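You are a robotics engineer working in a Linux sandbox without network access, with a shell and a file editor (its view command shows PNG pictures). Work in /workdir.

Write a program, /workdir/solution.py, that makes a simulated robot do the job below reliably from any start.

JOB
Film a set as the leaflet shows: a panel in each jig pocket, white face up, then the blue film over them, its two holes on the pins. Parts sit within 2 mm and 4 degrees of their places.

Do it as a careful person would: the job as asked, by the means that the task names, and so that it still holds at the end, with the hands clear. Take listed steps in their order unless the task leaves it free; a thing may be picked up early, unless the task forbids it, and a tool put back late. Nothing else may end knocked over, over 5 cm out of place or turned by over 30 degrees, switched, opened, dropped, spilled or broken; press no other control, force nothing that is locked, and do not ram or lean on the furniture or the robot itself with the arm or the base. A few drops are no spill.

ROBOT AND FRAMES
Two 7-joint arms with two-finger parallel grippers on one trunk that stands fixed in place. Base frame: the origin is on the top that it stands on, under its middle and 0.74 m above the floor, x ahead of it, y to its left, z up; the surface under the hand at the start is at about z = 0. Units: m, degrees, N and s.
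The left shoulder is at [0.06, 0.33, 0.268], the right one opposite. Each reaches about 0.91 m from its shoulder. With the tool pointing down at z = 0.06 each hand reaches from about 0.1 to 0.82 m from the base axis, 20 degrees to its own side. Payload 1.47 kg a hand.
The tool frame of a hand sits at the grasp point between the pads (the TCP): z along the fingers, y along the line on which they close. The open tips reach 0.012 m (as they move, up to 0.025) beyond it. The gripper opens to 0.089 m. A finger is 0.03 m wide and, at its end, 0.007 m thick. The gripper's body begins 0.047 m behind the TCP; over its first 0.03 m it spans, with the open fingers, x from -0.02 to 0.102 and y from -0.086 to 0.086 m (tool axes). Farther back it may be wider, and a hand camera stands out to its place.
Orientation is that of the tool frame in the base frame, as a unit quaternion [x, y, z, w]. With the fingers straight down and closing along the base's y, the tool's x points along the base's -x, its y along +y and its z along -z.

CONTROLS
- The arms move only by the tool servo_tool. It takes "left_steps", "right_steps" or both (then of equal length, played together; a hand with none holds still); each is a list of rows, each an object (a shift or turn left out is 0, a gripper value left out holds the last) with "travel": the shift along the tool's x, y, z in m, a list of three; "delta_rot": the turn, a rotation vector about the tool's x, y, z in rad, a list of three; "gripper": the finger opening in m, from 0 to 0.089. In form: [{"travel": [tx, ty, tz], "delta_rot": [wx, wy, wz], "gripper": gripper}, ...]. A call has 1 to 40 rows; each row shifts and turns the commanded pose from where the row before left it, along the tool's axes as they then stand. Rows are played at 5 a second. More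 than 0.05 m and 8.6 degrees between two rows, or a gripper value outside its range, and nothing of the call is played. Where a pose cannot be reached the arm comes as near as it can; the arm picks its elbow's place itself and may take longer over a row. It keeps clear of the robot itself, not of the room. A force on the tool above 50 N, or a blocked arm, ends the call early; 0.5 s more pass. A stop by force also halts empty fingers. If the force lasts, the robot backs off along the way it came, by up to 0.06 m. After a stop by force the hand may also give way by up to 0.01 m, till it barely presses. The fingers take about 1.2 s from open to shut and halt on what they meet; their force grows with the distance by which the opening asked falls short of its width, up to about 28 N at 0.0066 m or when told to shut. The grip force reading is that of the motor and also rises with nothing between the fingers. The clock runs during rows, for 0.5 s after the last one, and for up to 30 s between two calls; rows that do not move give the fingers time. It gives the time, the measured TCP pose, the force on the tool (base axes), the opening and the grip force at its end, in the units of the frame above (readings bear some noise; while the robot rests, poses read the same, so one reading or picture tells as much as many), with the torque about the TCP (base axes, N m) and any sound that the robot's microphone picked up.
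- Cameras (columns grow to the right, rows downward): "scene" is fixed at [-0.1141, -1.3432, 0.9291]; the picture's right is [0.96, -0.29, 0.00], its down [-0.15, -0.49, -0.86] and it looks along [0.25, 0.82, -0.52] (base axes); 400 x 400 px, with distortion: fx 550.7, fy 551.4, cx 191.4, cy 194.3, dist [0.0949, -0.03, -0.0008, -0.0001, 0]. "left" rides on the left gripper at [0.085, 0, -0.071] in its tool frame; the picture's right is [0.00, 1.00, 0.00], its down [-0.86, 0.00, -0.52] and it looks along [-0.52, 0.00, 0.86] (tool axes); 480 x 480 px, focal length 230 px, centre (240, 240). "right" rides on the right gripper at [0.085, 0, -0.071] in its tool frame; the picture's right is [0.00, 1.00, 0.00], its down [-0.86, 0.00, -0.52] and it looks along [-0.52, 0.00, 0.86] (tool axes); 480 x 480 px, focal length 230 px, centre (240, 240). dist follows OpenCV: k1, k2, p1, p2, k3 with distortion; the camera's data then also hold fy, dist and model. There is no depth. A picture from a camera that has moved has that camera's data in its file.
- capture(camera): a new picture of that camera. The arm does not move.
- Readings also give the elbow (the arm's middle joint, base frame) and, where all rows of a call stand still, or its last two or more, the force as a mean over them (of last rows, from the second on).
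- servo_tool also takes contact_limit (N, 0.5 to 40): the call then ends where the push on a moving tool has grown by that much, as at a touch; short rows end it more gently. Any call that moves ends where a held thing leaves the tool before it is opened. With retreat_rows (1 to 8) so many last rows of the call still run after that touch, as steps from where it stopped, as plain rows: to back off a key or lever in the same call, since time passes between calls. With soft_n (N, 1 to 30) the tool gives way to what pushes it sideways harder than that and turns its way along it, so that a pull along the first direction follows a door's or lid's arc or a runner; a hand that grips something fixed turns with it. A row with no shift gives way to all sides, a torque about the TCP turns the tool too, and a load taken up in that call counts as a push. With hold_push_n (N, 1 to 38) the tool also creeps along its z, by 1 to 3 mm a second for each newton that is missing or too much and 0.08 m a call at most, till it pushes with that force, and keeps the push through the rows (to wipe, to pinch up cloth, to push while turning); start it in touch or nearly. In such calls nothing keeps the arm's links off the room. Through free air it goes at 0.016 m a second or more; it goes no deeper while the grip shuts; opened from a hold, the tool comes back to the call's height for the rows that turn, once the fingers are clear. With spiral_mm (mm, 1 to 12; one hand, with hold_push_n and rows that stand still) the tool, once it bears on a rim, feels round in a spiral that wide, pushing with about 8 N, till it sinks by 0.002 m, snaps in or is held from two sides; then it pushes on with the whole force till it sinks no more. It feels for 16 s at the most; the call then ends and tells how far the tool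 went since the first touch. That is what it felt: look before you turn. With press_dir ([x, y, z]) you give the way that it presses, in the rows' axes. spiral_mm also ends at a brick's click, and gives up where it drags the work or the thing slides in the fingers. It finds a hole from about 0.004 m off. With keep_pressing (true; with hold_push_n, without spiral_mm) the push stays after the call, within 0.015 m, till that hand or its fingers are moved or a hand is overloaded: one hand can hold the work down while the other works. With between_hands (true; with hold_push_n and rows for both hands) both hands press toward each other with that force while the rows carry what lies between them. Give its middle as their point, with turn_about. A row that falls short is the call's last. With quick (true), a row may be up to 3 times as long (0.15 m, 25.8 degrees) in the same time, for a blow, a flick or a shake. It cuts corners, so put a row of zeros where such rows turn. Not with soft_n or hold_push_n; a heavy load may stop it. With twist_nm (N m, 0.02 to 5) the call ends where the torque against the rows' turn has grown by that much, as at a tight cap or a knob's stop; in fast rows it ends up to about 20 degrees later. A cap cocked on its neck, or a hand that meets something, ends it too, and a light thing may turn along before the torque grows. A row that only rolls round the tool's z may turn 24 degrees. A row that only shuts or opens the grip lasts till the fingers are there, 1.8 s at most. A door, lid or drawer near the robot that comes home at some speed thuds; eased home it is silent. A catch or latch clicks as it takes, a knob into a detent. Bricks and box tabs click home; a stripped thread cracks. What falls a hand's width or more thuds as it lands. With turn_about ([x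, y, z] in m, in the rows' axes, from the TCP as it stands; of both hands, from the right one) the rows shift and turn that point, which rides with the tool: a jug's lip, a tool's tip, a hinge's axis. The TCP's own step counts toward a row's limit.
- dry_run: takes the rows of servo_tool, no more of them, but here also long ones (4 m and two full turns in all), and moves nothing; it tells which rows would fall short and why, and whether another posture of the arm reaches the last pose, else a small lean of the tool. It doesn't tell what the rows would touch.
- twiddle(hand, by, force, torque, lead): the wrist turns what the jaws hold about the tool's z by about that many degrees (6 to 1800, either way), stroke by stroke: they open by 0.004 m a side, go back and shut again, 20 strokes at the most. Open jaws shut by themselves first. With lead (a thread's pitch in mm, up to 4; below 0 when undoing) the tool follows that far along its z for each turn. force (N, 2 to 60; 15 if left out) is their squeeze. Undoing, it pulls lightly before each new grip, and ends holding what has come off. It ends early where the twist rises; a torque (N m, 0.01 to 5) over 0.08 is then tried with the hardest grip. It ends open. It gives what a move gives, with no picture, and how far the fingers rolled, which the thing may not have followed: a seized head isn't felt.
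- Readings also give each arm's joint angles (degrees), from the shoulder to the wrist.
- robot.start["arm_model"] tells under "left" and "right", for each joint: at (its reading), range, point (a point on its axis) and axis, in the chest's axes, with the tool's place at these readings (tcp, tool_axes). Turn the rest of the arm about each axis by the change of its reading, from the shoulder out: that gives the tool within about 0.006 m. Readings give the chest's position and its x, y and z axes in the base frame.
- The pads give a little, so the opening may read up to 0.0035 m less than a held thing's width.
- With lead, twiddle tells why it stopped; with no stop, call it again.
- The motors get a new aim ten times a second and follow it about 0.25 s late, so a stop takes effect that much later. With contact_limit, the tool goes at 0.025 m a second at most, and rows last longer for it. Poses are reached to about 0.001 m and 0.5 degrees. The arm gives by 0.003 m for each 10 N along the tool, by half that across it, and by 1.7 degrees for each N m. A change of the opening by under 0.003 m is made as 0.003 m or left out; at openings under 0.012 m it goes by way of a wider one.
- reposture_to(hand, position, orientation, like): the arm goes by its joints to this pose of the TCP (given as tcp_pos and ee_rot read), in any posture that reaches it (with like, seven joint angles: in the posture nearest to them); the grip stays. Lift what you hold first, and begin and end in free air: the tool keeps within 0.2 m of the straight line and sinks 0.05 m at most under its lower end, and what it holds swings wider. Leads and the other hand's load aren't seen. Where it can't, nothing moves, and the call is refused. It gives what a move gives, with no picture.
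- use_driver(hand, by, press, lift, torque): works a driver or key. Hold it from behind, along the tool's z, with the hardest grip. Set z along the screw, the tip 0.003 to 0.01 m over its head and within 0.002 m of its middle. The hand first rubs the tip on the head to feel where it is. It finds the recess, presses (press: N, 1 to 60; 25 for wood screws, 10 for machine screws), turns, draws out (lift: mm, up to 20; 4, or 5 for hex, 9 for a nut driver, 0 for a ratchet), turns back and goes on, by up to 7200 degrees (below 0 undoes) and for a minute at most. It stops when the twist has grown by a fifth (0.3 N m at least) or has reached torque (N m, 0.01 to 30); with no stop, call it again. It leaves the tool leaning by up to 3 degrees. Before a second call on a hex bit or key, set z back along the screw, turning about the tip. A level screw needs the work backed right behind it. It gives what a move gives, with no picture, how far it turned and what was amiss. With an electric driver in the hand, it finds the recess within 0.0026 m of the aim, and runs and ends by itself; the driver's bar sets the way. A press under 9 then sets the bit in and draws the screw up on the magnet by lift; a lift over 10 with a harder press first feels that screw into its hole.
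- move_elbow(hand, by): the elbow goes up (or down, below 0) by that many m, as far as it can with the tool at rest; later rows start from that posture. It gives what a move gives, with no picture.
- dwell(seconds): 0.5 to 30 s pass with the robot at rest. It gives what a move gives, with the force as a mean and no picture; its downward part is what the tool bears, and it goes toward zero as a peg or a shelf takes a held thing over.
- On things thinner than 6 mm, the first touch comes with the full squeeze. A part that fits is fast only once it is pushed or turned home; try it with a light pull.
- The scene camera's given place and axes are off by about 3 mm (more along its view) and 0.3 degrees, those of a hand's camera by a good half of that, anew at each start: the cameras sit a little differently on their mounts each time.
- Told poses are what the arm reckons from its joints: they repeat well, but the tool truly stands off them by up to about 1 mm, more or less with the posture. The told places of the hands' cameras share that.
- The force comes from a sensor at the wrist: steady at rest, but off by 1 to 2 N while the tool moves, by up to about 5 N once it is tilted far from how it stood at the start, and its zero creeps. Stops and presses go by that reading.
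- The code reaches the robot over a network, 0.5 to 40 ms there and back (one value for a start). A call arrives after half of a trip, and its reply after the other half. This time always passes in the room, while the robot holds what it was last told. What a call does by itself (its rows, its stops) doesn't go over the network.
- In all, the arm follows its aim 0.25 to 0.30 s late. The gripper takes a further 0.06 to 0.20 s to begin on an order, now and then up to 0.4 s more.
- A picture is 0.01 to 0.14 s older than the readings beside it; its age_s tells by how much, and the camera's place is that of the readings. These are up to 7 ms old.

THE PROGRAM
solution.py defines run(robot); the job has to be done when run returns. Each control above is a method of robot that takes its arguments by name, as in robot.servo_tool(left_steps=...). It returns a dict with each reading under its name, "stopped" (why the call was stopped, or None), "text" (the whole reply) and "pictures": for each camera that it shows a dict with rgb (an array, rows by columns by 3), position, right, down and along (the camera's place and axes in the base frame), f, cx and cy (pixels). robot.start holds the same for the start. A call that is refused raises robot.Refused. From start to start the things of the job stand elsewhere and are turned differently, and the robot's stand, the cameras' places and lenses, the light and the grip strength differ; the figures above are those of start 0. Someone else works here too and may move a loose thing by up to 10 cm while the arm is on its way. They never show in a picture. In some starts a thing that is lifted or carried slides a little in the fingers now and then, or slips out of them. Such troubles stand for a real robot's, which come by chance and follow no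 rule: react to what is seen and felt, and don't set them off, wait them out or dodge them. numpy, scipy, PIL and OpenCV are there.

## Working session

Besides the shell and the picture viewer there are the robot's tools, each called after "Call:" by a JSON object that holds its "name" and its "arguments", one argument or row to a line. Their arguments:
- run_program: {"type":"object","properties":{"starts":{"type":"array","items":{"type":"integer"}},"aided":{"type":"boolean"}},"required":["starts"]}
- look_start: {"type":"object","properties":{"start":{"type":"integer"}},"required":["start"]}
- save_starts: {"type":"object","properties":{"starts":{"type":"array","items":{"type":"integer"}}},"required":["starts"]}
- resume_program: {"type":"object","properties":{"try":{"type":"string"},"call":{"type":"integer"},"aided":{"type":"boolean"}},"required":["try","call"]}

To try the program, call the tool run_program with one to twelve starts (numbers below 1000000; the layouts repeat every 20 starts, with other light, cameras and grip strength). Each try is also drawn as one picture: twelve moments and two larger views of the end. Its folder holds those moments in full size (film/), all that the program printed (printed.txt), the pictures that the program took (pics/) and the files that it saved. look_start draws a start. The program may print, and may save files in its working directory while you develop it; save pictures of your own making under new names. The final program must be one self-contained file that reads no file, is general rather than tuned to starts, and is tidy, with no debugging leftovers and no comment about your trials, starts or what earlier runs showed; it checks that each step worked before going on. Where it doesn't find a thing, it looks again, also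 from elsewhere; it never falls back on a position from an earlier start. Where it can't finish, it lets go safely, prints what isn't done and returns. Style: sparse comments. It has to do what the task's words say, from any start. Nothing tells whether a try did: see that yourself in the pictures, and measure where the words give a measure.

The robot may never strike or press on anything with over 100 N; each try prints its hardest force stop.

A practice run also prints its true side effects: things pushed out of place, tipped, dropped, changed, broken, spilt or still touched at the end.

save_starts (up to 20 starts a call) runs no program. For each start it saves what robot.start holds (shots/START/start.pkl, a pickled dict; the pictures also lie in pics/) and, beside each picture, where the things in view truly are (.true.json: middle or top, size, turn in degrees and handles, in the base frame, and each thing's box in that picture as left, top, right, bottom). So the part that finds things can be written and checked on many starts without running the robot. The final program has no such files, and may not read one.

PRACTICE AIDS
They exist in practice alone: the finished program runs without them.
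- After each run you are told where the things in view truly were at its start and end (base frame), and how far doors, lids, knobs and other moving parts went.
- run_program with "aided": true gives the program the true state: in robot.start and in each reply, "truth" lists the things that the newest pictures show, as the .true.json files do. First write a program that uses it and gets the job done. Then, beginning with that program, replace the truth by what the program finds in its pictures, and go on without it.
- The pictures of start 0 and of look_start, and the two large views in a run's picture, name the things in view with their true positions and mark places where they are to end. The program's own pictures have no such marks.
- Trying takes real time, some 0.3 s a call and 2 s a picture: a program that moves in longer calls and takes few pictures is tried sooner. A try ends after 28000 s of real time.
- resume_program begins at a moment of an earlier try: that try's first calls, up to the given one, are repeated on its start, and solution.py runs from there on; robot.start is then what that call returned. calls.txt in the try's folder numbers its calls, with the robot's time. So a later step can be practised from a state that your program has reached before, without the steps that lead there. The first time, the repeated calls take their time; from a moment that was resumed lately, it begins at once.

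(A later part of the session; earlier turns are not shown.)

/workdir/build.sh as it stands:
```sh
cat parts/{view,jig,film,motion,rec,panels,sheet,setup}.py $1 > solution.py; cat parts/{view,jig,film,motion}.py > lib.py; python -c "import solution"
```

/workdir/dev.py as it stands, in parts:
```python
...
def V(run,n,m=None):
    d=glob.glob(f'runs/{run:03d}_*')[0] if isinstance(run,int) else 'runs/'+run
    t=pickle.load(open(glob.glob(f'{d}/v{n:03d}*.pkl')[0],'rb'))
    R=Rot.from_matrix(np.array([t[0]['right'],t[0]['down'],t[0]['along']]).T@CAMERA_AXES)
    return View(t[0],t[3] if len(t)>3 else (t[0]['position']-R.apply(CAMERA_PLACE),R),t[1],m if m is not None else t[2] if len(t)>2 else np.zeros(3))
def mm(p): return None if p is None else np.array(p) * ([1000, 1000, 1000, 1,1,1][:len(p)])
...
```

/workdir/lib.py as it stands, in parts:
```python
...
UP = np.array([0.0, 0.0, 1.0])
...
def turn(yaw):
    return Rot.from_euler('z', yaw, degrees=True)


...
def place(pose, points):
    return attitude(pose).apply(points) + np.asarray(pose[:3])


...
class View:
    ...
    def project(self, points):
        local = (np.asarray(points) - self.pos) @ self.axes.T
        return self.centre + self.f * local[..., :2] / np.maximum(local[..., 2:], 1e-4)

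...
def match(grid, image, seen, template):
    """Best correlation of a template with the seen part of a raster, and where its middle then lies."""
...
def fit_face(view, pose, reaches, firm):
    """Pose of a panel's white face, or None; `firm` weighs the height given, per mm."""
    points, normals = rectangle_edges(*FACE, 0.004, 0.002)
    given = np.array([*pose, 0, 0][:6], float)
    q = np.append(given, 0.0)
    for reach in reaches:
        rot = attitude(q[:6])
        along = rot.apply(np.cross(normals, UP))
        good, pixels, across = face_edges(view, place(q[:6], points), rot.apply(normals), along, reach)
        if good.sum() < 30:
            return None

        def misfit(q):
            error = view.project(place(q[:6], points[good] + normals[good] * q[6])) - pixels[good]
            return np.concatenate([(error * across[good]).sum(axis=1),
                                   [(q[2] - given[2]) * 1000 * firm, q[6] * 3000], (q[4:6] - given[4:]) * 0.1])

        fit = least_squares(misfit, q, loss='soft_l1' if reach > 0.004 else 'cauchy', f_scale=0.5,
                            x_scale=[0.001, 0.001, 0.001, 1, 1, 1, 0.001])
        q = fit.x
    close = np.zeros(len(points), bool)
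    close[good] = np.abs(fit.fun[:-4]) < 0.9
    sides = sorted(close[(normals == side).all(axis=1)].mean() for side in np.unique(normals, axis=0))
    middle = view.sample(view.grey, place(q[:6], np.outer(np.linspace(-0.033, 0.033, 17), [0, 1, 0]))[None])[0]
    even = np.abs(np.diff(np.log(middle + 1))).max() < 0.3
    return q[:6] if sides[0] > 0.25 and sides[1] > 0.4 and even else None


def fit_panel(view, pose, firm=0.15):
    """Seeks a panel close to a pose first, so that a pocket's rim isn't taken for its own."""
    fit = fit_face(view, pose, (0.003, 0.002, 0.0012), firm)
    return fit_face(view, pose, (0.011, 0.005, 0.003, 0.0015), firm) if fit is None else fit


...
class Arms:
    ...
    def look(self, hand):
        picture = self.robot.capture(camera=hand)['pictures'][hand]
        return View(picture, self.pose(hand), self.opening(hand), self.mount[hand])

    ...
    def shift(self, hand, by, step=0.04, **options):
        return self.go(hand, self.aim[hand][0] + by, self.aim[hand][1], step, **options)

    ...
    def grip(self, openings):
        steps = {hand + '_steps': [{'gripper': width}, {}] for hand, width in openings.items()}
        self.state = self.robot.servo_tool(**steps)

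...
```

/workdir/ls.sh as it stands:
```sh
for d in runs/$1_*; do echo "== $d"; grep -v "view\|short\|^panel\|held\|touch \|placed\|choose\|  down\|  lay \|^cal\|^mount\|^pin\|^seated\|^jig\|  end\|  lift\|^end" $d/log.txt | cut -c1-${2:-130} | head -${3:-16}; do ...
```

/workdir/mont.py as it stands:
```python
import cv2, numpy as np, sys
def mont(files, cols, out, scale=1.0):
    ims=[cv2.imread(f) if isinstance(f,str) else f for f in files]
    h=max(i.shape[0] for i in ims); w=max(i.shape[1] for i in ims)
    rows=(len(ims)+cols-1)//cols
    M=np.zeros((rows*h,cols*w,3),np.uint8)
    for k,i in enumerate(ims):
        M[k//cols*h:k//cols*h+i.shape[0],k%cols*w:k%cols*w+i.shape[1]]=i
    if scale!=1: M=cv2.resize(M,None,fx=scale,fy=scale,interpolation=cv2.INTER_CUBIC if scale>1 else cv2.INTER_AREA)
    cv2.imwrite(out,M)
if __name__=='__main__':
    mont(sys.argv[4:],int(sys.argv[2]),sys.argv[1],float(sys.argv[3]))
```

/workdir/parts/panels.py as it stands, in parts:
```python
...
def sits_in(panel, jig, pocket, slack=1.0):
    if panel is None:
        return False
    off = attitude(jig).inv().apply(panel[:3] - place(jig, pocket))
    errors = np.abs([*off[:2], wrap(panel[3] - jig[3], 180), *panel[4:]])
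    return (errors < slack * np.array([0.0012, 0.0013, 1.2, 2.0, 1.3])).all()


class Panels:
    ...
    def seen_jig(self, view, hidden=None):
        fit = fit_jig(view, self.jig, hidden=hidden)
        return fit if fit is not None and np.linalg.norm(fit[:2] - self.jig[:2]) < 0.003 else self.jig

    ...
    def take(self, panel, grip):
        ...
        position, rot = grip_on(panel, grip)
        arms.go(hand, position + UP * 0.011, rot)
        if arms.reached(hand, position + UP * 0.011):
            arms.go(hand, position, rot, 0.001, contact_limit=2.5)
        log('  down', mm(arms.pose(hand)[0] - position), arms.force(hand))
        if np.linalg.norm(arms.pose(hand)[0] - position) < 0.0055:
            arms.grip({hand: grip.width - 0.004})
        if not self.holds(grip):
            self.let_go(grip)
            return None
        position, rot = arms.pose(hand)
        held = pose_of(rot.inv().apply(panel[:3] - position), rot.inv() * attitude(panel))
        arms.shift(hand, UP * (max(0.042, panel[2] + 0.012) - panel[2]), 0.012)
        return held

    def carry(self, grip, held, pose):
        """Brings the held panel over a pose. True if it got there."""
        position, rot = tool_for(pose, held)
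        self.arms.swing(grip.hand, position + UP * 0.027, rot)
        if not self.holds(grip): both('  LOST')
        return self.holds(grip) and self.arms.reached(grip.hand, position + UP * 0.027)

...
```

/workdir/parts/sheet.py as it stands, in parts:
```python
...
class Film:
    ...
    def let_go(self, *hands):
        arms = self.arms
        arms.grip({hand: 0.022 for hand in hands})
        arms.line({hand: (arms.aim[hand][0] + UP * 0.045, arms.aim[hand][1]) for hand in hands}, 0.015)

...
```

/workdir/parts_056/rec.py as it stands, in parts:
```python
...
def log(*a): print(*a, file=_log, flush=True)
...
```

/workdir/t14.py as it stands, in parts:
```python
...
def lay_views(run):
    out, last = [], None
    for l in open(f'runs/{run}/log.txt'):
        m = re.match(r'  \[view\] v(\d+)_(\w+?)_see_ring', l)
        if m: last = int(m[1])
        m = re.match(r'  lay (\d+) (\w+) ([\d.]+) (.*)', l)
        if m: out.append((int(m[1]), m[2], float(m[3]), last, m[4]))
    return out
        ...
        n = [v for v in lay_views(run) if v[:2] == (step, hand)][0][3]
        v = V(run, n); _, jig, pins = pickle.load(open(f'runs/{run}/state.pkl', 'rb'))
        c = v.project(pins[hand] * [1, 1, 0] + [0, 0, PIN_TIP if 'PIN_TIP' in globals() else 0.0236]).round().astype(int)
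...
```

View /workdir/v/a.png

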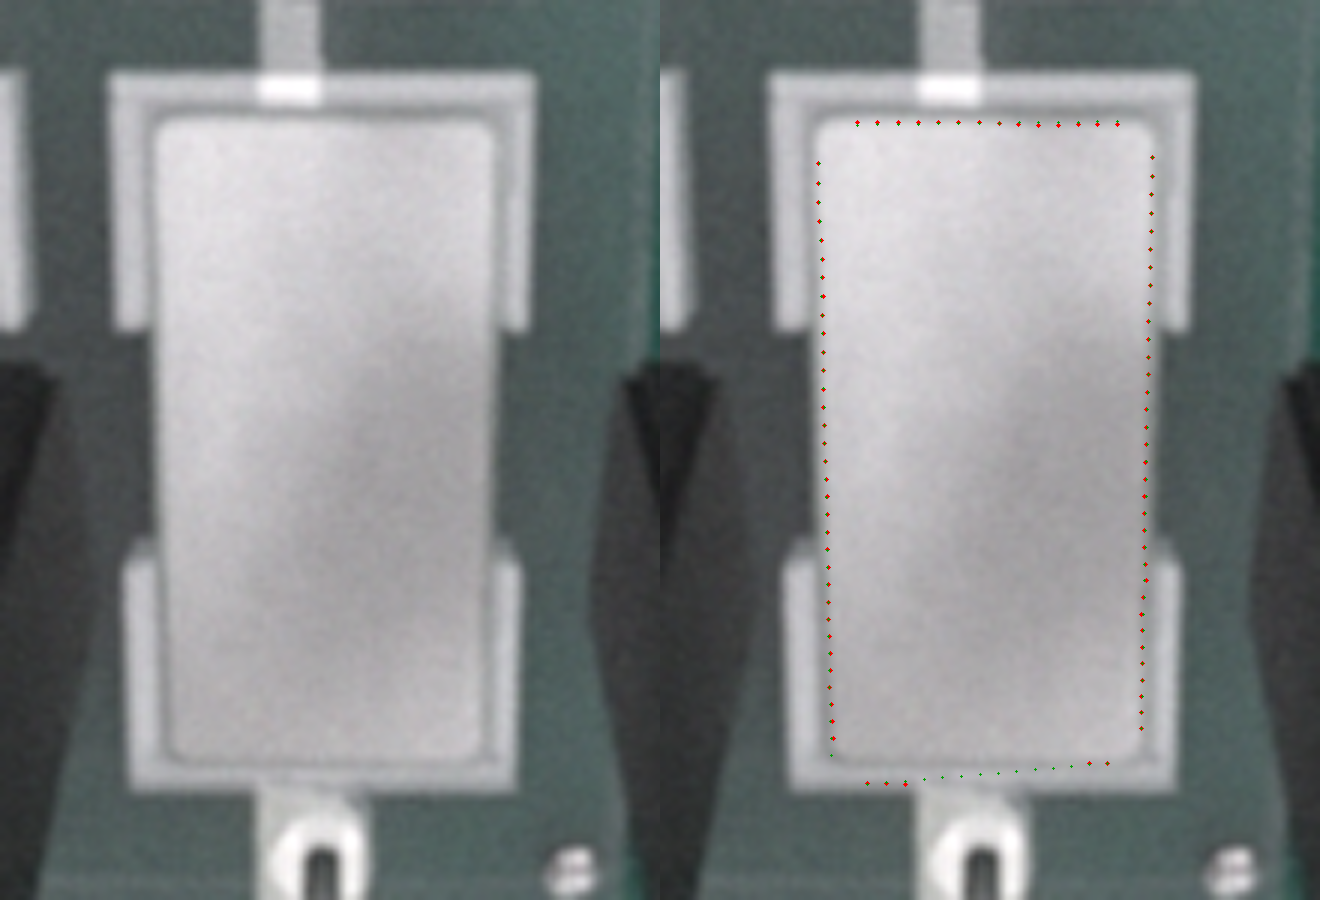

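```bash
cd /workdir && cp lib.py lib_old.py && python - <<'EOF'
def sub(p, old, new):
    path = f'parts/{p}.py'
    s = open(path).read()
    assert s.count(old) == 1, (path, old, s.count(old))
    open(path, 'w').write(s.replace(old, new))
sub('jig', """    return q[:6] if sides[0] > 0.25 and sides[1] > 0.4 and even else None
""", """    tilted = np.abs(q[4:6] - given[4:]).max() > 2.5
    return q[:6] if sides[0] > (0.55 if tilted else 0.25) and sides[1] > 0.4 and even else None
""")
sub('panels', """        self.let_go(grip)
        view = arms.look(hand)
        jig = self.seen_jig(view)
        panel = fit_panel(view, np.append(place(jig, pocket), jig[3]))
        log('  placed', None if panel is None else (mm(panel[:3] - place(jig, pocket)), panel[3:]), sits_in(panel, jig, pocket))
        return sits_in(panel, jig, pocket)
""", """        self.let_go(grip)
        if self.sees_seated(hand, pocket):
            return True
        arms.shift(hand, UP * 0.012 + turn(grip.yaw).apply([0.02, 0, 0]))
        return self.sees_seated(hand, pocket)

    def sees_seated(self, hand, pocket):
        view = self.arms.look(hand)
        jig = self.seen_jig(view)
        panel = fit_panel(view, np.append(place(jig, pocket), jig[3]))
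        log('  placed', None if panel is None else (mm(panel[:3] - place(jig, pocket)), panel[3:]), sits_in(panel, jig, pocket))
        return sits_in(panel, jig, pocket)
""")
EOF
bash build.sh; cat > t21.py <<'EOF'
import re
from dev import *
import lib_old
n = 0
for d in sorted(glob.glob('runs/0[2345]*_*')):
    if not glob.glob(d + '/log.txt'): continue
    last = None
    for l in open(d + '/log.txt'):
        m = re.match(r'  \[view\] v(\d+)_', l)
        if m: last = int(m[1])
        m = re.match(r'panel \[(.*?)\] -> \[(.*?)\]', l)
        if m:
            g, f = [np.array(x.split(), float) for x in m.groups()]
            if len(f) == 6 and np.abs(f[4:]).max() > 2.3:
                g[:3] /= 1000; v = V(d[5:], last)
                print(d[5:], last, f, '|', mm(lib_old.fit_panel(v, g, 0.05)), mm(fit_panel(v, g, 0.05)))
EOF
python t21.py | cut -c1-200
```

```text
022_start19 18 [305.42 -23.96  18.39   0.03 -11.5   -0.01] | [305.85 -23.49  15.26   0.1   -1.04   0.12] [305.85 -23.49  15.26   0.1   -1.04   0.12]
022_start19 54 [194.45 -22.96  17.94   0.18 -10.    -0.02] | [194.48 -22.69  17.02   0.08 -10.3    0.14] [194.48 -22.69  17.02   0.08 -10.3    0.14]
022_start19 58 [ 306.5  -117.23   18.77    0.13  -12.67    0.13] | [ 306.51 -116.97   17.79    0.05  -12.93    0.3 ] [ 306.51 -116.97   17.79    0.05  -12.93    0.3 ]
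022_start19 82 [186.85 246.18  10.73  -2.84   7.71   0.32] | [186.72 246.21  13.25  -2.92   0.37  -0.03] [186.72 246.21  13.25  -2.92   0.37  -0.03]
027_start1 16 [414.2  144.29  11.15  -1.48  -2.11   9.38] | [414.2  144.29  11.15  -1.48  -2.12   9.39] [414.2  144.29  11.15  -1.48  -2.12   9.39]
041_start10 23 [290.48 -24.47  14.46  -1.8   -0.42 -18.9 ] | [290.48 -24.47  14.46  -1.8   -0.42 -18.9 ] [290.48 -24.47  14.46  -1.8   -0.42 -18.9 ]
053_start10 30 [264.48  55.6   10.31  -0.57   0.65  12.27] | [264.48  55.6   10.31  -0.57   0.65  12.27] [264.48  55.6   10.31  -0.57   0.65  12.27]
059_start54 46 [192.46  27.26  16.72   0.04  -8.95   1.73] | [192.46  27.26  16.72   0.03  -8.95   1.73] None
059_start55 39 [ 296.39 -116.8    16.56    0.36   -4.4    -0.37] | [ 296.39 -116.8    16.56    0.36   -4.4    -0.37] [ 296.39 -116.8    16.56    0.36   -4.4    -0.37]
```

```bash
cd /workdir && grep -B12 -A12 "v039_" runs/059_start55/log.txt | sed 's/array//g' | grep -v view | cut -c1-170; for d in runs/059_*; do echo -n "$d: "; grep -c "  lay .* left" $d/log.txt | tr '\n' ' '; grep "check" $d/log.txt | sed 's/array//g' | tr '\n' ' '; echo; done; bash ls.sh 059 100 60 | grep -v "peel" | grep -A14 "start53"; grep -h "peel" runs/05[79]*/log.txt | grep "), (" | grep -o "\-[12][0-9]\.0\]" | sort | uniq -c | tr '\n' ' '
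```

```text
  held [  -7.01   -0.42   21.31  -90.19   -0.15 -160.07] off [ 2.68 -1.48] [ 0.34 -0.09 -0.12] jig [351.11 -70.4   -0.4   -0.06]
  held [  -7.28   -0.24   21.4   -90.38   -0.25 -159.77] off [-0.94 -0.28] [0.15 0.09 0.61] jig [351.85 -69.62  -0.63  -0.08]
  held [  -7.26   -0.35   21.39  -90.25   -0.19 -159.8 ] off [0.45 0.44] [0.1  0.17 0.25] jig [351.53 -70.03  -0.83  -0.12]
  touch [0.39 0.18 2.84]
  placed (([1.43, 0.1 , 1.81]), ([ 0.34, -4.4 , -0.76])) False
seated [np.True_, np.True_, np.True_, np.True_, np.True_, np.False_] [([ 297., -116.,   17.,    0.])]
choose [ 297. -116.   17.    0.] Grip(hand='left', yaw=90, pitch=20, width=0.038, cost=0) [0.0, 0.5, 2.6, 3.0, 4.0, 6.0, 6.0, 6.0, 7.5]
panel [ 296.68 -116.32   17.12    0.22   -3.77    0.69] -> [ 296.39 -116.8    16.56    0.36   -4.4    -0.37]
  down [ 0.37 -0.76 -0.51] [0.2 0.2 0.1]
  held [  -8.14   -0.67   20.98  -91.6    -4.52 -159.92] off [-1.19 -0.03] [-0.42  5.06 -0.04] jig [351.14 -70.21  -0.24  -0.09]
  held [  -8.16   -0.35   20.88  -91.61   -4.59 -159.47] off [-0.26 -0.47] [-0.01  0.34  0.33] jig [351.57 -69.88  -0.26  -0.23]
  touch [-0.21 -0.02  0.58]
  placed (([-0.34,  0.42, -0.27]), ([0.05, 0.02, 0.01])) True
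seated [np.True_, np.True_, np.True_, np.True_, np.True_, np.True_] []
runs/059_start51: 13   check {1: ([0.67]), -1: ([0.94])} 
runs/059_start52: 12   check {1: ([1.09]), -1: ([1.08])} 
runs/059_start53: 13   check {1: ([0.8]), -1: ([0.89])} 
runs/059_start54: 14   check {1: ([1.06]), -1: ([1.16])} 
runs/059_start55: 13   check {1: ([0.17]), -1: ([0.13])} 
runs/059_start56: 13   check {1: ([1.07]), -1: ([1.19])} 
runs/059_start57: 11   check {1: ([0.54]), -1: ([0.3])} 
runs/059_start58: 14   check {1: ([1.15]), -1: ([1.09])} 
runs/059_start59: 13   check {1: ([0.59]), -1: ([0.36])} 
== runs/059_start53
film 0.93 [ 224. -356.    5.    6.] [ 224.14 -356.58    2.62 -174.6 ]
  strain 990.4863875037979 False
  plans [(3.0, 1, 0, [354.0, -240.0, 10.0, -12.0])]
  laid 0.0009 [ 0.1 -0.3  0. ] [-1.24 -4.88 33.4 ]
film 0.87 [ 354. -244.    5.  -14.] [ 354.9  -243.11    8.72  -12.33]
  strain 0.006107815489031007 False
None
film 0.89 [ 354.9  -243.11    5.    -14.  ] [ 354.19 -243.37    8.16  -12.18]
  strain 0.008635490458454373 False
  laid 0.0012 [ 0.  -2.6  3.1] [  1.84 -18.54  37.2 ]
film 0.9 [ 328.34 -220.75    5.      2.  ] [ 327.11 -221.79   10.49    0.24]
  strain 0.4235498796440516 False
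  check {1: array([0.8]), -1: array([0.89])}
== runs/059_start54
      7 -10.0]       5 -11.0]      13 -12.0]      16 -13.0]       9 -14.0]      12 -15.0]      22 -16.0]       8 -17.0]       7 -18.0]       2 -19.0]       2 -20.0] 
```

Call:
{"name": "run_program", "arguments": {
  "starts": [60,61,62,63,64,65,66,67,68,69,70,71]
}}

```text
start 60: the program ran to its end; ended at 170 s after 123 calls; force stops 0; side effects: none; picture: runs/060_start60/film.png
truly, at the start (base frame, m): framed light panel middle [0.409, 0.145, 0.014], turned -87.0 degrees; framed light panel middle [0.417, 0.051, 0.014], turned -95.0 degrees; framed light panel middle [0.345, 0.151, 0.014], turned -95.0 degrees; framed light panel middle [0.358, 0.05, 0.014], turned -92.0 degrees; framed light panel middle [0.276, 0.148, 0.014], turned -92.0 degrees; framed light panel middle [0.287, 0.05, 0.014], turned -88.0 degrees; blue tabbed film middle [0.259, -0.183, 0.022], turned -69.0 degrees; filming leaflet middle [0.603, -0.077, 0.133], turned -88.0 degrees
truly, at the end (base frame, m): framed light panel middle [0.409, 0.145, 0.014], turned -87.0 degrees; framed light panel middle [0.417, 0.051, 0.014], turned -95.0 degrees; framed light panel middle [0.345, 0.151, 0.014], turned -95.0 degrees; framed light panel middle [0.358, 0.05, 0.014], turned -92.0 degrees; framed light panel middle [0.276, 0.148, 0.014], turned -92.0 degrees; framed light panel middle [0.287, 0.05, 0.014], turned -88.0 degrees; blue tabbed film middle [0.259, -0.18, 0.023], turned -69.0 degrees
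  touched [ 297.51 -278.95   14.23   21.6 ]
  touched [ 296.06 -280.03   14.23   22.34]
  touched [ 296.   -279.68   14.13   22.29]
Not done: the panels are not all seated and the film is not on the pins (the film could not be laid out beside the jig).

start 61: the program ran to its end; ended at 376 s after 311 calls; force stops 0; side effects: none; picture: runs/060_start61/film.png
truly, at the start (base frame, m): framed light panel middle [0.424, 0.295, 0.014], turned -95.0 degrees; framed light panel middle [0.417, 0.199, 0.014], turned -90.0 degrees; framed light panel middle [0.349, 0.303, 0.014], turned -92.0 degrees; framed light panel middle [0.351, 0.198, 0.014], turned -93.0 degrees; framed light panel middle [0.284, 0.298, 0.014], turned -86.0 degrees; framed light panel middle [0.282, 0.197, 0.014], turned -90.0 degrees; blue tabbed film middle [0.216, -0.538, 0.013], turned 99.0 degrees; filming leaflet middle [0.592, -0.114, 0.133], turned -97.0 degrees
truly, at the end (base frame, m): blue tabbed film middle [0.351, -0.02, 0.028], turned -90.0 degrees
Done: six panels are seated and the film lies on both pins.

start 62: the program ran to its end; ended at 406 s after 351 calls; force stops 0; side effects: none; picture: runs/060_start62/film.png
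truly, at the start (base frame, m): framed light panel middle [0.419, 0.251, 0.014], turned -90.0 degrees; framed light panel middle [0.417, 0.155, 0.014], turned -80.0 degrees; framed light panel middle [0.349, 0.252, 0.014], turned -92.0 degrees; framed light panel middle [0.346, 0.157, 0.014], turned -94.0 degrees; framed light panel middle [0.283, 0.252, 0.014], turned -88.0 degrees; framed light panel middle [0.286, 0.153, 0.014], turned -92.0 degrees; blue tabbed film middle [0.618, -0.46, 0.013], turned -6.0 degrees; filming leaflet middle [0.625, -0.053, 0.133], turned -89.0 degrees
truly, at the end (base frame, m): blue tabbed film middle [0.35, -0.07, 0.028], turned -90.0 degrees
  [short] left [ 293.06 -116.73   63.96] 173.9 0.5 stopped in row 7 (left hand): the held thing left the tool; the commanded pose is now the  [50.9, 8.4, -10.6, 140.9, 44.2, 24.2, -89.6]
  LOST
Done: six panels are seated and the film lies on both pins.

start 63: the program ran to its end; ended at 378 s after 317 calls; force stops 0; side effects: none; picture: runs/060_start63/film.png
truly, at the start (base frame, m): framed light panel middle [0.419, 0.151, 0.014], turned -90.0 degrees; framed light panel middle [0.419, 0.049, 0.014], turned -90.0 degrees; framed light panel middle [0.344, 0.147, 0.014], turned -91.0 degrees; framed light panel middle [0.35, 0.046, 0.014], turned -91.0 degrees; framed light panel middle [0.283, 0.152, 0.014], turned -88.0 degrees; framed light panel middle [0.278, 0.057, 0.014], turned -95.0 degrees; blue tabbed film middle [0.153, -0.578, 0.013], turned 125.0 degrees; filming leaflet middle [0.61, -0.172, 0.133], turned -91.0 degrees
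truly, at the end (base frame, m): blue tabbed film middle [0.351, -0.17, 0.029], turned -90.0 degrees
Done: six panels are seated and the film lies on both pins.

start 64: the program ran to its end; ended at 371 s after 369 calls; force stops 0; side effects: none; picture: runs/060_start64/film.png
truly, at the start (base frame, m): framed light panel middle [0.425, 0.45, 0.014], turned -96.0 degrees; framed light panel middle [0.411, 0.349, 0.014], turned -98.0 degrees; framed light panel middle [0.346, 0.447, 0.014], turned -84.0 degrees; framed light panel middle [0.35, 0.346, 0.014], turned -91.0 degrees; framed light panel middle [0.283, 0.452, 0.014], turned -88.0 degrees; framed light panel middle [0.271, 0.355, 0.014], turned -90.0 degrees; blue tabbed film middle [0.194, -0.142, 0.015], turned -103.0 degrees; filming leaflet middle [0.576, 0.062, 0.133], turned -90.0 degrees
truly, at the end (base frame, m): blue tabbed film middle [0.35, 0.13, 0.028], turned -90.0 degrees
Done: six panels are seated and the film lies on both pins.

start 65: the program ran to its end; ended at 457 s after 390 calls; force stops 0; side effects: none; picture: runs/060_start65/film.png
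truly, at the start (base frame, m): framed light panel middle [0.408, 0.147, 0.014], turned -89.0 degrees; framed light panel middle [0.409, 0.052, 0.014], turned -92.0 degrees; framed light panel middle [0.349, 0.153, 0.014], turned -92.0 degrees; framed light panel middle [0.35, 0.046, 0.014], turned -91.0 degrees; framed light panel middle [0.283, 0.152, 0.014], turned -88.0 degrees; framed light panel middle [0.284, 0.055, 0.014], turned -86.0 degrees; blue tabbed film middle [0.171, -0.493, 0.017], turned -10.0 degrees; filming leaflet middle [0.582, -0.263, 0.133], turned -92.0 degrees
truly, at the end (base frame, m): blue tabbed film middle [0.35, -0.17, 0.028], turned -90.0 degrees
Done: six panels are seated and the film lies on both pins.

start 66: the program ran to its end; ended at 386 s after 307 calls; force stops 0; side effects: none; picture: runs/060_start66/film.png
truly, at the start (base frame, m): framed light panel middle [0.411, 0.292, 0.014], turned -91.0 degrees; framed light panel middle [0.417, 0.199, 0.014], turned -90.0 degrees; framed light panel middle [0.347, 0.299, 0.014], turned -87.0 degrees; framed light panel middle [0.357, 0.198, 0.014], turned -92.0 degrees; framed light panel middle [0.274, 0.298, 0.014], turned -91.0 degrees; framed light panel middle [0.282, 0.197, 0.014], turned -90.0 degrees; blue tabbed film middle [0.522, -0.535, 0.013], turned -73.0 degrees; filming leaflet middle [0.584, -0.137, 0.133], turned -89.0 degrees
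truly, at the end (base frame, m): blue tabbed film middle [0.35, -0.02, 0.028], turned -90.0 degrees
  [short] left [388.14 -30.   329.42] 4.1 0.7  [23.2, 12.5, 22.4, 85.5, 5.8, 94.0, -134.3]
Done: six panels are seated and the film lies on both pins.

start 67: the program ran to its end; ended at 398 s after 343 calls; force stops 0; side effects: none; picture: runs/060_start67/film.png
truly, at the start (base frame, m): framed light panel middle [0.423, 0.449, 0.014], turned -89.0 degrees; framed light panel middle [0.414, 0.356, 0.014], turned -87.0 degrees; framed light panel middle [0.349, 0.452, 0.014], turned -92.0 degrees; framed light panel middle [0.35, 0.346, 0.014], turned -91.0 degrees; framed light panel middle [0.283, 0.452, 0.014], turned -88.0 degrees; framed light panel middle [0.279, 0.351, 0.014], turned -93.0 degrees; blue tabbed film middle [0.595, -0.35, 0.013], turned 155.0 degrees; filming leaflet middle [0.616, 0.171, 0.133], turned -92.0 degrees
truly, at the end (base frame, m): blue tabbed film middle [0.351, 0.13, 0.028], turned -90.0 degrees
  [short] right [ 380.   -348.18  217.68] 1.4 0.1 stopped in row 11 (right hand): the held thing left the tool; the commanded pose is now th [-41.5, -35.4, 33.7, 145.1, 20.4, 66.7, 94.1]
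Done: six panels are seated and the film lies on both pins.

start 68: the program ran to its end; ended at 531 s after 478 calls; force stops 0; side effects: none; picture: runs/060_start68/film.png
truly, at the start (base frame, m): framed light panel middle [0.369, 0.101, 0.014], turned -90.0 degrees; framed light panel middle [0.367, -0.001, 0.014], turned -90.0 degrees; framed light panel middle [0.299, 0.102, 0.014], turned -92.0 degrees; framed light panel middle [0.3, -0.004, 0.014], turned -91.0 degrees; framed light panel middle [0.236, 0.096, 0.014], turned -89.0 degrees; framed light panel middle [0.232, -0.003, 0.014], turned -90.0 degrees; blue tabbed film middle [0.022, -0.554, 0.013], turned 149.0 degrees; filming leaflet middle [0.521, -0.139, 0.133], turned -90.0 degrees
truly, at the end (base frame, m): framed light panel middle [0.244, -0.266, 0.014], turned -90.0 degrees; framed light panel middle [0.356, -0.173, 0.014], turned -90.0 degrees; framed light panel middle [0.357, -0.266, 0.014], turned -90.0 degrees; framed light panel middle [0.244, -0.173, 0.014], turned -90.0 degrees; framed light panel middle [0.3, -0.174, 0.014], turned -90.0 degrees; blue tabbed film middle [0.304, 0.046, 0.028], turned -90.0 degrees
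  touched [302.37 -64.6    9.23  -0.33]
  [short] left [ 296.   -117.27   75.  ] 1.2 0.5 stopped in row 1 (right hand): the held thing left the tool; the commanded pose is now the [18.7, 27.0, 45.9, 118.3, -26.8, 45.8, -99.2]
  [short] right [ 295.53 -323.62   75.25] 0.7 0.3 stopped in row 1 (right hand): the held thing left the tool; the commanded pose is now the [22.1, -35.2, -27.1, 173.6, -23.6, 40.8, -162.0]
  [short] left [ 296.   -117.27   75.  ] 0.7 0.5 stopped in row 1 (right hand): the held thing left the tool; the commanded pose is now the [18.8, 27.0, 45.9, 118.2, -26.9, 45.8, -99.1]
Done: six panels are seated and the film lies on both pins.

start 69: the program ran to its end; ended at 384 s after 330 calls; force stops 0; side effects: none; picture: runs/060_start69/film.png
truly, at the start (base frame, m): framed light panel middle [0.359, 0.245, 0.014], turned -92.0 degrees; framed light panel middle [0.367, 0.149, 0.014], turned -90.0 degrees; framed light panel middle [0.299, 0.252, 0.014], turned -92.0 degrees; framed light panel middle [0.296, 0.153, 0.014], turned -87.0 degrees; framed light panel middle [0.228, 0.252, 0.014], turned -92.0 degrees; framed light panel middle [0.232, 0.147, 0.014], turned -90.0 degrees; blue tabbed film middle [0.554, -0.449, 0.013], turned -154.0 degrees; filming leaflet middle [0.575, -0.023, 0.133], turned -92.0 degrees; pink contact strip middle [0.32, 0.98, 0.01], turned -90.0 degrees
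truly, at the end (base frame, m): blue tabbed film middle [0.301, -0.07, 0.029], turned -90.0 degrees
Done: six panels are seated and the film lies on both pins.

start 70: the program ran to its end; ended at 386 s after 316 calls; force stops 0; side effects: none; picture: runs/060_start70/film.png
truly, at the start (base frame, m): framed light panel middle [0.369, 0.201, 0.014], turned -90.0 degrees; framed light panel middle [0.364, 0.105, 0.014], turned -83.0 degrees; framed light panel middle [0.292, 0.2, 0.014], turned -90.0 degrees; framed light panel middle [0.305, 0.102, 0.014], turned -86.0 degrees; framed light panel middle [0.228, 0.203, 0.014], turned -89.0 degrees; framed light panel middle [0.246, 0.106, 0.014], turned -92.0 degrees; blue tabbed film middle [0.03, -0.561, 0.013], turned -135.0 degrees; filming leaflet middle [0.533, -0.071, 0.133], turned -95.0 degrees
truly, at the end (base frame, m): blue tabbed film middle [0.3, -0.12, 0.029], turned -90.0 degrees
Done: six panels are seated and the film lies on both pins.

start 71: the program ran to its end; ended at 127 s after 81 calls; force stops 0; side effects: none; picture: runs/060_start71/film.png
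truly, at the start (base frame, m): framed light panel middle [0.419, 0.351, 0.014], turned -90.0 degrees; framed light panel middle [0.415, 0.253, 0.014], turned -94.0 degrees; framed light panel middle [0.349, 0.352, 0.014], turned -92.0 degrees; framed light panel middle [0.35, 0.246, 0.014], turned -91.0 degrees; framed light panel middle [0.277, 0.343, 0.014], turned -84.0 degrees; framed light panel middle [0.282, 0.247, 0.014], turned -90.0 degrees; blue tabbed film middle [0.56, -0.441, 0.013], turned -44.0 degrees; filming leaflet middle [0.573, 0.04, 0.133], turned -91.0 degrees
truly, at the end (base frame, m): framed light panel middle [0.419, 0.351, 0.014], turned -90.0 degrees; framed light panel middle [0.415, 0.253, 0.014], turned -94.0 degrees; framed light panel middle [0.349, 0.352, 0.014], turned -92.0 degrees; framed light panel middle [0.35, 0.246, 0.014], turned -91.0 degrees; framed light panel middle [0.277, 0.343, 0.014], turned -84.0 degrees; framed light panel middle [0.282, 0.247, 0.014], turned -90.0 degrees; blue tabbed film middle [0.361, -0.232, 0.019], turned -102.0 degrees
Not done: the panels are not all seated and the film is not on the pins (the jig is not clearly seen).
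```

```bash
cd /workdir && echo == 71; sed 's/array//g' runs/060_start71/log.txt | grep -v "peel" | cut -c1-150; echo == 68; sed 's/array//g' runs/060_start68/log.txt | grep -v "peel \|held \|touch \|  down\|placed\|_seat\|_take\|choose\|^panel\|see_ring\|reach_tab" | tail -n +18 | cut -c1-150 | sed 's/  */ /g' | head -120
```

```text
== 71
  [view] v000_left_find_jig t=21
jig 0.7714373 [354.  26.   0.   0.]
  [view] v001_right_locate t=29
film 0.93 [ 560. -440.    5.   46.] [ 560.49 -438.6     1.9    46.24]
  strain 76.46847887724384 False
  plans [(0.4, -1, 0, [354.0, -244.0, 10.0, -12.0])]
  [view] v002_right_reach_tab t=40
  end right [ 633.86 -515.26    0.16   46.28] [ 633.4  -515.7     1.     46.28] False
  [view] v003_right_reach_tab t=42
  end right [ 633.87 -515.02   -0.58   46.29] [ 632.72 -516.41    1.     46.29] True
  laid 0.0009 [-0.2  0.9  0. ] [ 2.44 13.88 32.8 ]
  [view] v004_right_locate t=114
film 0.89 [ 362. -228.    5.  -14.] [ 360.36 -229.49    9.22  -12.44]
  strain 0 False
  [view] v005_right_calibrate t=116
cal [351.26  32.69  -1.45  -0.2 ]
  [view] v006_right_calibrate t=119
cal None
== 68
 [view] v007_left_calibrate t=58
cal [ 301.46 -218.53 3.17 -0.2 ]
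mount [-1.99 -1.68 2.3 ] [ 300.48 -220.53]
 [view] v008_left_find_pin t=61
pin [ 300.47 -221.48 -0.6 -0.25]
None
 [view] v009_left_survey t=66
 [view] v010_left_survey t=68
seated [False, False, False, False, False, False] [([367., 101., 15., 0.]), ([365., -0., 15., 0.]), ([299., -3., 15., -1.]), ([298., 103., 
 [view] v037_left_survey t=196
seated [np.True_, np.True_, np.True_, np.True_, np.True_, np.True_] []
 [view] v038_right_locate t=207
film 0.82 [ 20.67 -553.94 5. 58. ] [ 21.92 -553.39 -0.79 -121.46]
 strain 491.7307276958712 False
 plans [(4.5, 1, 0, [300.0, 49.0, 10.0, -0.0])]
 end right [ 112.6 -608.92 0.4 -121.43] [ 112.8 -608.95 1. -121.43] False
 end right [ 112.71 -608.9 0.43 -121.56] [ 113.07 -608.52 1. -121.56] True
 laid 0.0011 [ 0. -3.4 3.8] [ 0.5 -8.47 39.8 ]
 [view] v041_left_locate t=278
film 0.81 [300.48 45.47 5. -2. ] [299.34 43.64 12.2 -0.14]
 strain 0 False
 [view] v042_left_survey t=281
seated [np.True_, np.True_, np.True_, np.True_, np.True_, np.True_] []
 end left [299.53 147.03 14.72 -0.25] [299.56 145.64 12.27 -0.25] False
 end left [307.45 147.07 6.09 -0.32] [300.06 145.64 12.27 -0.32] True
 end right [300.46 -64.32 12.75 -0.35] [299.07 -64.85 12.21 -0.35] False
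 end right [300.05 -64.29 10.19 -0.33] [302.37 -64.6 1.56 -0.33] True
 touched [302.37 -64.6 9.23 -0.33]
 lift [301. 41. 80. -0.] [(0.0011, ([-1.6, 0.1, -0.1])), (0.0011, ([ 1.5, -0.3, 0.2]))]
 lift [301. 41. 200. -0.] [(0.0007, ([ 0.4, 0.2, -0.4])), (0.0007, ([-0.1, -0.3, 0. ]))]
 lift [ 300. -221. 200. -0.] [(0.0007, ([-0.4, -0.1, -0.4])), (0.0007, ([ 0.1, -0.2, 0.4]))]
 lift [ 300. -221. 80. -0.] [(0.0007, ([ 0.2, 0.4, -0.4])), (0.0011, ([ 0.1, -0.4, 0.2]))]
 lay 0 left 60.0 (([ 2.4, -0.4, 41.3]), 0) [ 1.3 -3.5 0.2] 
 lay 0 right 60.0 (([ 4.4, -1. , 38. ]), 0) [-1.5 2.9 0.1] 
 lay 1 left 48.3 (([-0.3, -0.8, 29.6]), 0) [-1.1 0.3 0.6] 
 lay 1 right 51.6 (([ 0.2, 0.3, 29.4]), 0) [ 1. 0. -0.2] 
 lay 2 left 45.3 (([-0.7, 0.6, 28.7]), 0) [-1.8 -1. 0.2] 
 lay 2 right 48.6 (([-1. , -0.1, 27.2]), 0) [1.9 0.7 0.1] 
 lay 3 left 42.3 (([-0.5, 0.2, 26. ]), 0) [-0.7 1.5 0.7] 
 lay 3 right 45.6 (([-0.8, -0.5, 27.8]), 0) [ 2.7 -1.2 0.6] 
 lay 4 left 39.3 (([-0.9, -0.3, 25.6]), 0) [-1.2 -0.5 0.2] 
 lay 4 right 42.6 (([-0.9, -0.1, 26.3]), 0) [1.2 0.1 0.1] 
 lay 5 left 36.3 (([-0.6, -0.2, 24.8]), 0) [-2.1 -0.4 0.3] 
 lay 5 right 39.6 (([-0.8, 0.7, 25.8]), 0) [ 1.8 0. -0.1] 
 lay 6 left 33.3 (([-0.7, -0.4, 24. ]), 0) [-1.9 -2.3 0.3] 
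 lay 6 right 36.6 (([-0.9, -0.4, 24.2]), 0) [ 1.1 1.4 -0.1] 
 lay 7 left 30.3 (([-0.2, -0.6, 22.4]), 0) [-2. -2.3 0.3] 
 lay 7 right 33.6 (([-0.6, 0.2, 23.6]), 0) [1.2 1.1 0. ] 
 lay 8 left 27.3 (([ 0.1, -0.4, 23.5]), 0) [-1.9 -2.9 0.4] 
 lay 8 right 30.6 (([-0.4, -0.2, 22.2]), 0) [-0.7 1.1 -0.5] 
 lay 9 left 24.3 (([ 0.2, -0. , 23.1]), 0) [-1.5 -0.8 0.4] 
 lay 9 right 27.6 (([-0.6, -0.6, 21.5]), 0) [-0.7 0.4 -0.2] T 
 lay 10 left 21.3 (([ 0.7, 0.1, 23.6]), 0) [-1.3 1.3 0.3] 
 lay 10 right 24.6 (([ 0.2, -0.2, 20.6]), 0) [ 0.1 -1. 0.1] T 
 lay 11 left 20.6 (([ 0.3, -0.2, 23. ]), 0) [0.2 2.4 0.7] 
 lay 11 right 21.6 (([-0.1, -0.5, 17.1]), 0) [-1.7 -3.9 1.9] T 
 lay 12 left 19.9 (([ 1.1, 0.1, 23.8]), 0) [-1.1 -3.1 1.5] 
 lay 12 right 21.6 (([-0.2, -0.4, 17.1]), 0) [-2.7 -0.9 1.2] T 
 lay 13 left 19.2 (([ 0. , -0.4, 22.6]), 0) [ 2. -0.6 2.8] L
 lay 13 right 21.6 (([-0.1, -0.7, 16.8]), 0) [-2.7 -0.9 1.2] T 
 lay 14 left 19.2 (([ 0.1, -0.5, 22.6]), 0) [-0.2 -1.3 3.3] L
 lay 14 right 21.6 (([-0. , -0.7, 16.8]), 0) [-2.8 -1.1 1.2] T 
 lay 15 left 19.2 (([-0. , -0.3, 22.9]), 0) [ 0.5 -3.2 1.9] 
 lay 15 right 21.6 (([-0.1, -0.7, 16.9]), 0) [-2.6 -0.8 1.6] T 
 lay 16 left 18.5 (([ 0.1, -0.2, 23. ]), 0) [ 0.3 -0.4 4. ] L
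 lay 16 right 21.6 (([-0.1, -0.7, 16.9]), 0) [-2.9 -1.2 1.1] T 
 lay 17 left 18.5 (([ 0.1, -0.1, 22.8]), 0) [-0.7 -1.5 3.4] L
 lay 17 right 21.6 (([-0.1, -0.7, 16.8]), 0) [-2.8 -1. 1.4] T 
 lay 18 left 18.5 (([-0.1, -0.1, 22.7]), 0) [ 0.6 -3.1 2.2] 
 lay 18 right 21.6 (([-0. , -0.7, 16.9]), 0) [-3. -1.1 1.4] T 
 lay 19 left 17.8 (([-0.2, -0.3, 23.1]), 0) [-0.4 0.6 6.2] L
 lay 19 right 21.6 (([-0.1, -0.7, 17.1]), 0) [-2.9 -1.1 1.2] T 
 lay 20 left 17.8 (([ 0.2, -0.1, 22.9]), 0) [-1.8 -1.4 5.3] L
 lay 20 right 21.6 (([-0.1, -0.7, 17.1]), 0) [-2.9 -1. 1.4] T 
 lay 21 left 17.8 (([ 0.2, -0. , 22.8]), 0) [ 0.5 -0.9 5.1] L
 lay 21 right 21.6 (([-0.1, -0.7, 16.8]), 0) [-3. -0.9 1.3] T 
 lay 22 left 17.8 (([ 0.3, -0.1, 22.7]), 0) [-1.3 -0.4 5.9] L
 lay 22 right 21.6 (([-0. , -0.7, 16.9]), 0) [-2.8 -0.9 1.3] T 
 lay 23 left 17.8 (([ 0.3, -0. , 22.7]), 0) [ 0.1 -1.9 4.6] L
 lay 23 right 21.6 (([-0.1, -0.7, 16.9]), 0) [-3. -0.9 1.4] T 
 lay 24 left 17.8 (([ 0.2, -0.1, 22.7]), 0) [ 0.7 -0.9 4.9] L
 lay 24 right 21.6 (([-0. , -0.7, 16.8]), 0) [-3. -1. 1.2] T 
 lay 25 left 17.8 (([ 0.2, -0.1, 22.8]), 0) [-1. -0.4 5.9] L
 lay 25 right 21.6 (([-0.1, -0.7, 17.1]), 0) [-2.9 -1.2 1.2] T 
 [view] v099_left_on_pins t=402
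 check {1: ([], dtype=float64), -1: ([0.73])}
 [view] v100_left_on_pins t=404
 check {1: ([], dtype=float64), -1: ([0.73, 0.77])}
 [view] v101_left_on_pins t=406
 check {1: ([], dtype=float64), -1: ([0.73, 0.77])}
 [view] v102_left_on_pins t=407
 check {1: ([], dtype=float64), -1: ([0.73, 0.77, 1.04])}
 [view] v103_right_locate t=418
film 0.81 [ 300.48 -220.53 5. 2. ] [ 301. -220.03 20.74 -0.17]
 end left [ 299.9 -115.14 17.17 -0.39] [ 298.55 -115.54 19.92 -0.39] False
 end left [ 300.61 -115.59 15.1 -0.52] [ 300.32 -115.8 14.09 -0.52] True
 end right [ 300.19 -326.74 18.3 -0.29] [ 299.32 -326.52 20.32 -0.29] False
 end right [ 300.32 -326.87 16.55 -0.18] [ 301.13 -326.77 14.47 -0.18] True
 lift [ 301. -221. 80. -0.] [(0.0011, ([-0.9, 4.4, -0.4])), (0.0007, ([ 0.9, -4.4, 0.2]))]
 lift [ 300. -221. 80. -0.] [(0.0011, ([-0.8, 4.8, -0.2])), (0.0007, ([ 0.7, -4.8, 0.1]))]
 lay 0 left 60.0 (([ 5.4, 0.2, 45. ]), 0) [-0.3 -6.8 0.1] 
 lay 0 right 60.0 (([ 4.9, -0.2, 43.4]), 0) [0.7 6.9 0. ] 
 [view] v110_right_peel_off_panel t=480
 laid 0.0007 [0. 0.1 0. ] [ 1.6 -5.27 32.9 ]
 [view] v111_left_on_pins t=522
 check {1: ([2.08]), -1: ([0.65])}
```

View /workdir/runs/060_start68/film.png

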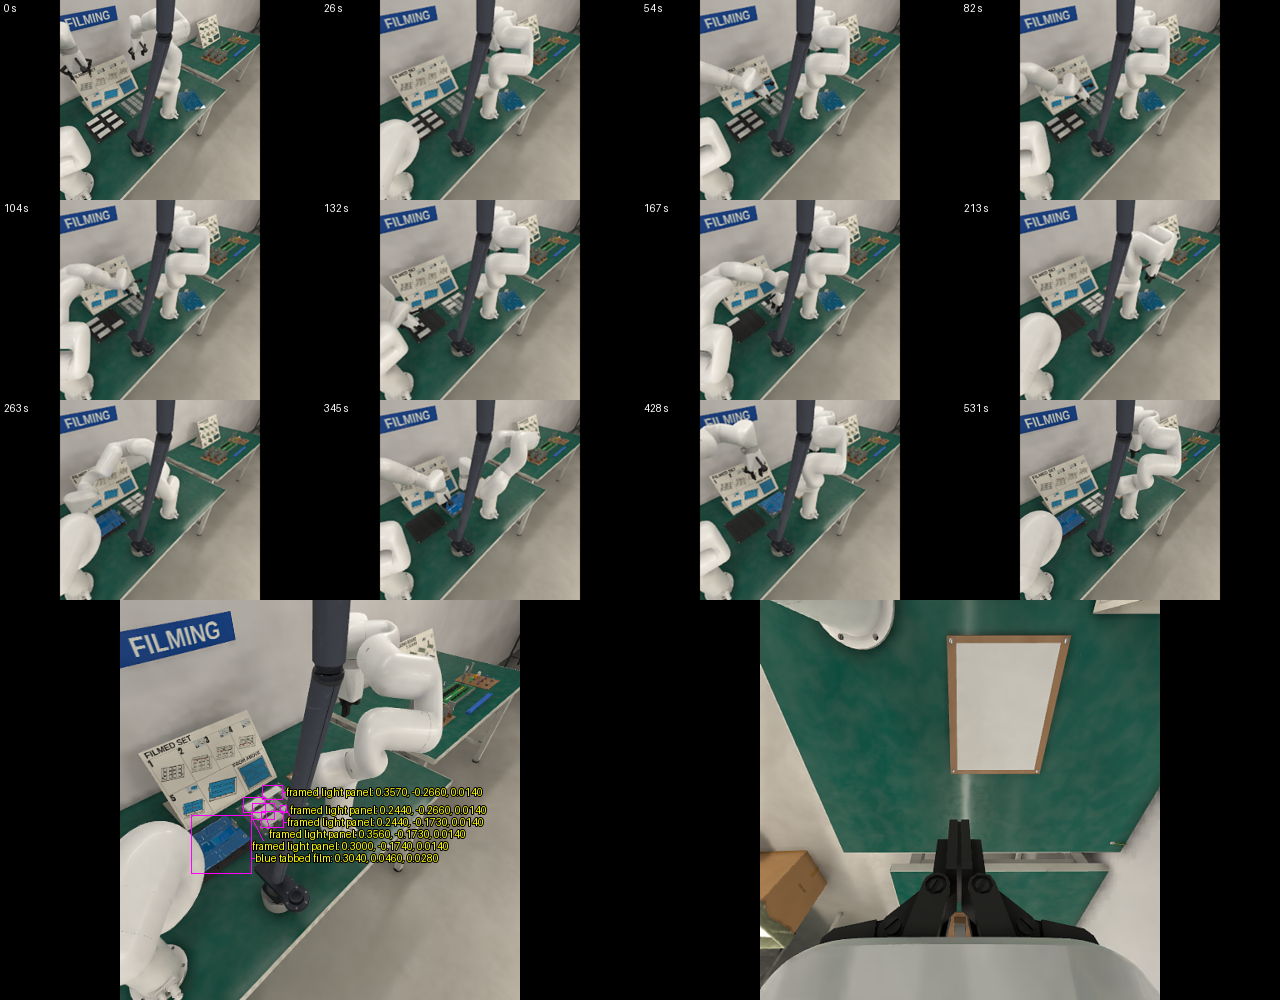

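```bash
cd /workdir && cat > t22.py <<'EOF'
import pickle
from dev import *
from t14 import lay_views
run = '060_start68'
_, jig, pins = pickle.load(open(f'runs/{run}/state.pkl', 'rb'))
lv = [v[3] for v in lay_views(run) if v[1] == 'left']
ims = []
for n in [lv[6], lv[9], lv[12], lv[16], lv[25], 99, 100, 101, 102, 111]:
    v = V(run, n); p = pins['left'] * [1, 1, 0] + [0, 0, 0.02]
    c = v.project(p).round().astype(int); r = int(0.02 * v.f / np.linalg.norm(p - v.pos))
    im = cv2.resize(v.rgb[c[1] - r:c[1] + r, c[0] - r:c[0] + r, ::-1], (280, 280), interpolation=cv2.INTER_CUBIC)
    cv2.putText(im, str(n), (5, 20), 0, .6, (0, 255, 255), 2); ims.append(im)
top = np.vstack([np.hstack(ims[:5]), np.hstack(ims[5:])])
low = np.hstack([V(run, 99).rgb[:400, 10:470], V('060_start71', 5).rgb[:400, 5:475], V('060_start71', 6).rgb[:400, 5:475]])[:, :, ::-1]
cv2.imwrite('v/a.png', np.vstack([top, low]))
EOF
python t22.py; grep "film edge\|press\|peeled" runs/060_start68/log.txt
```

```text
  film edge 0.107 held at [ 295.  -117.7   75.4]
```

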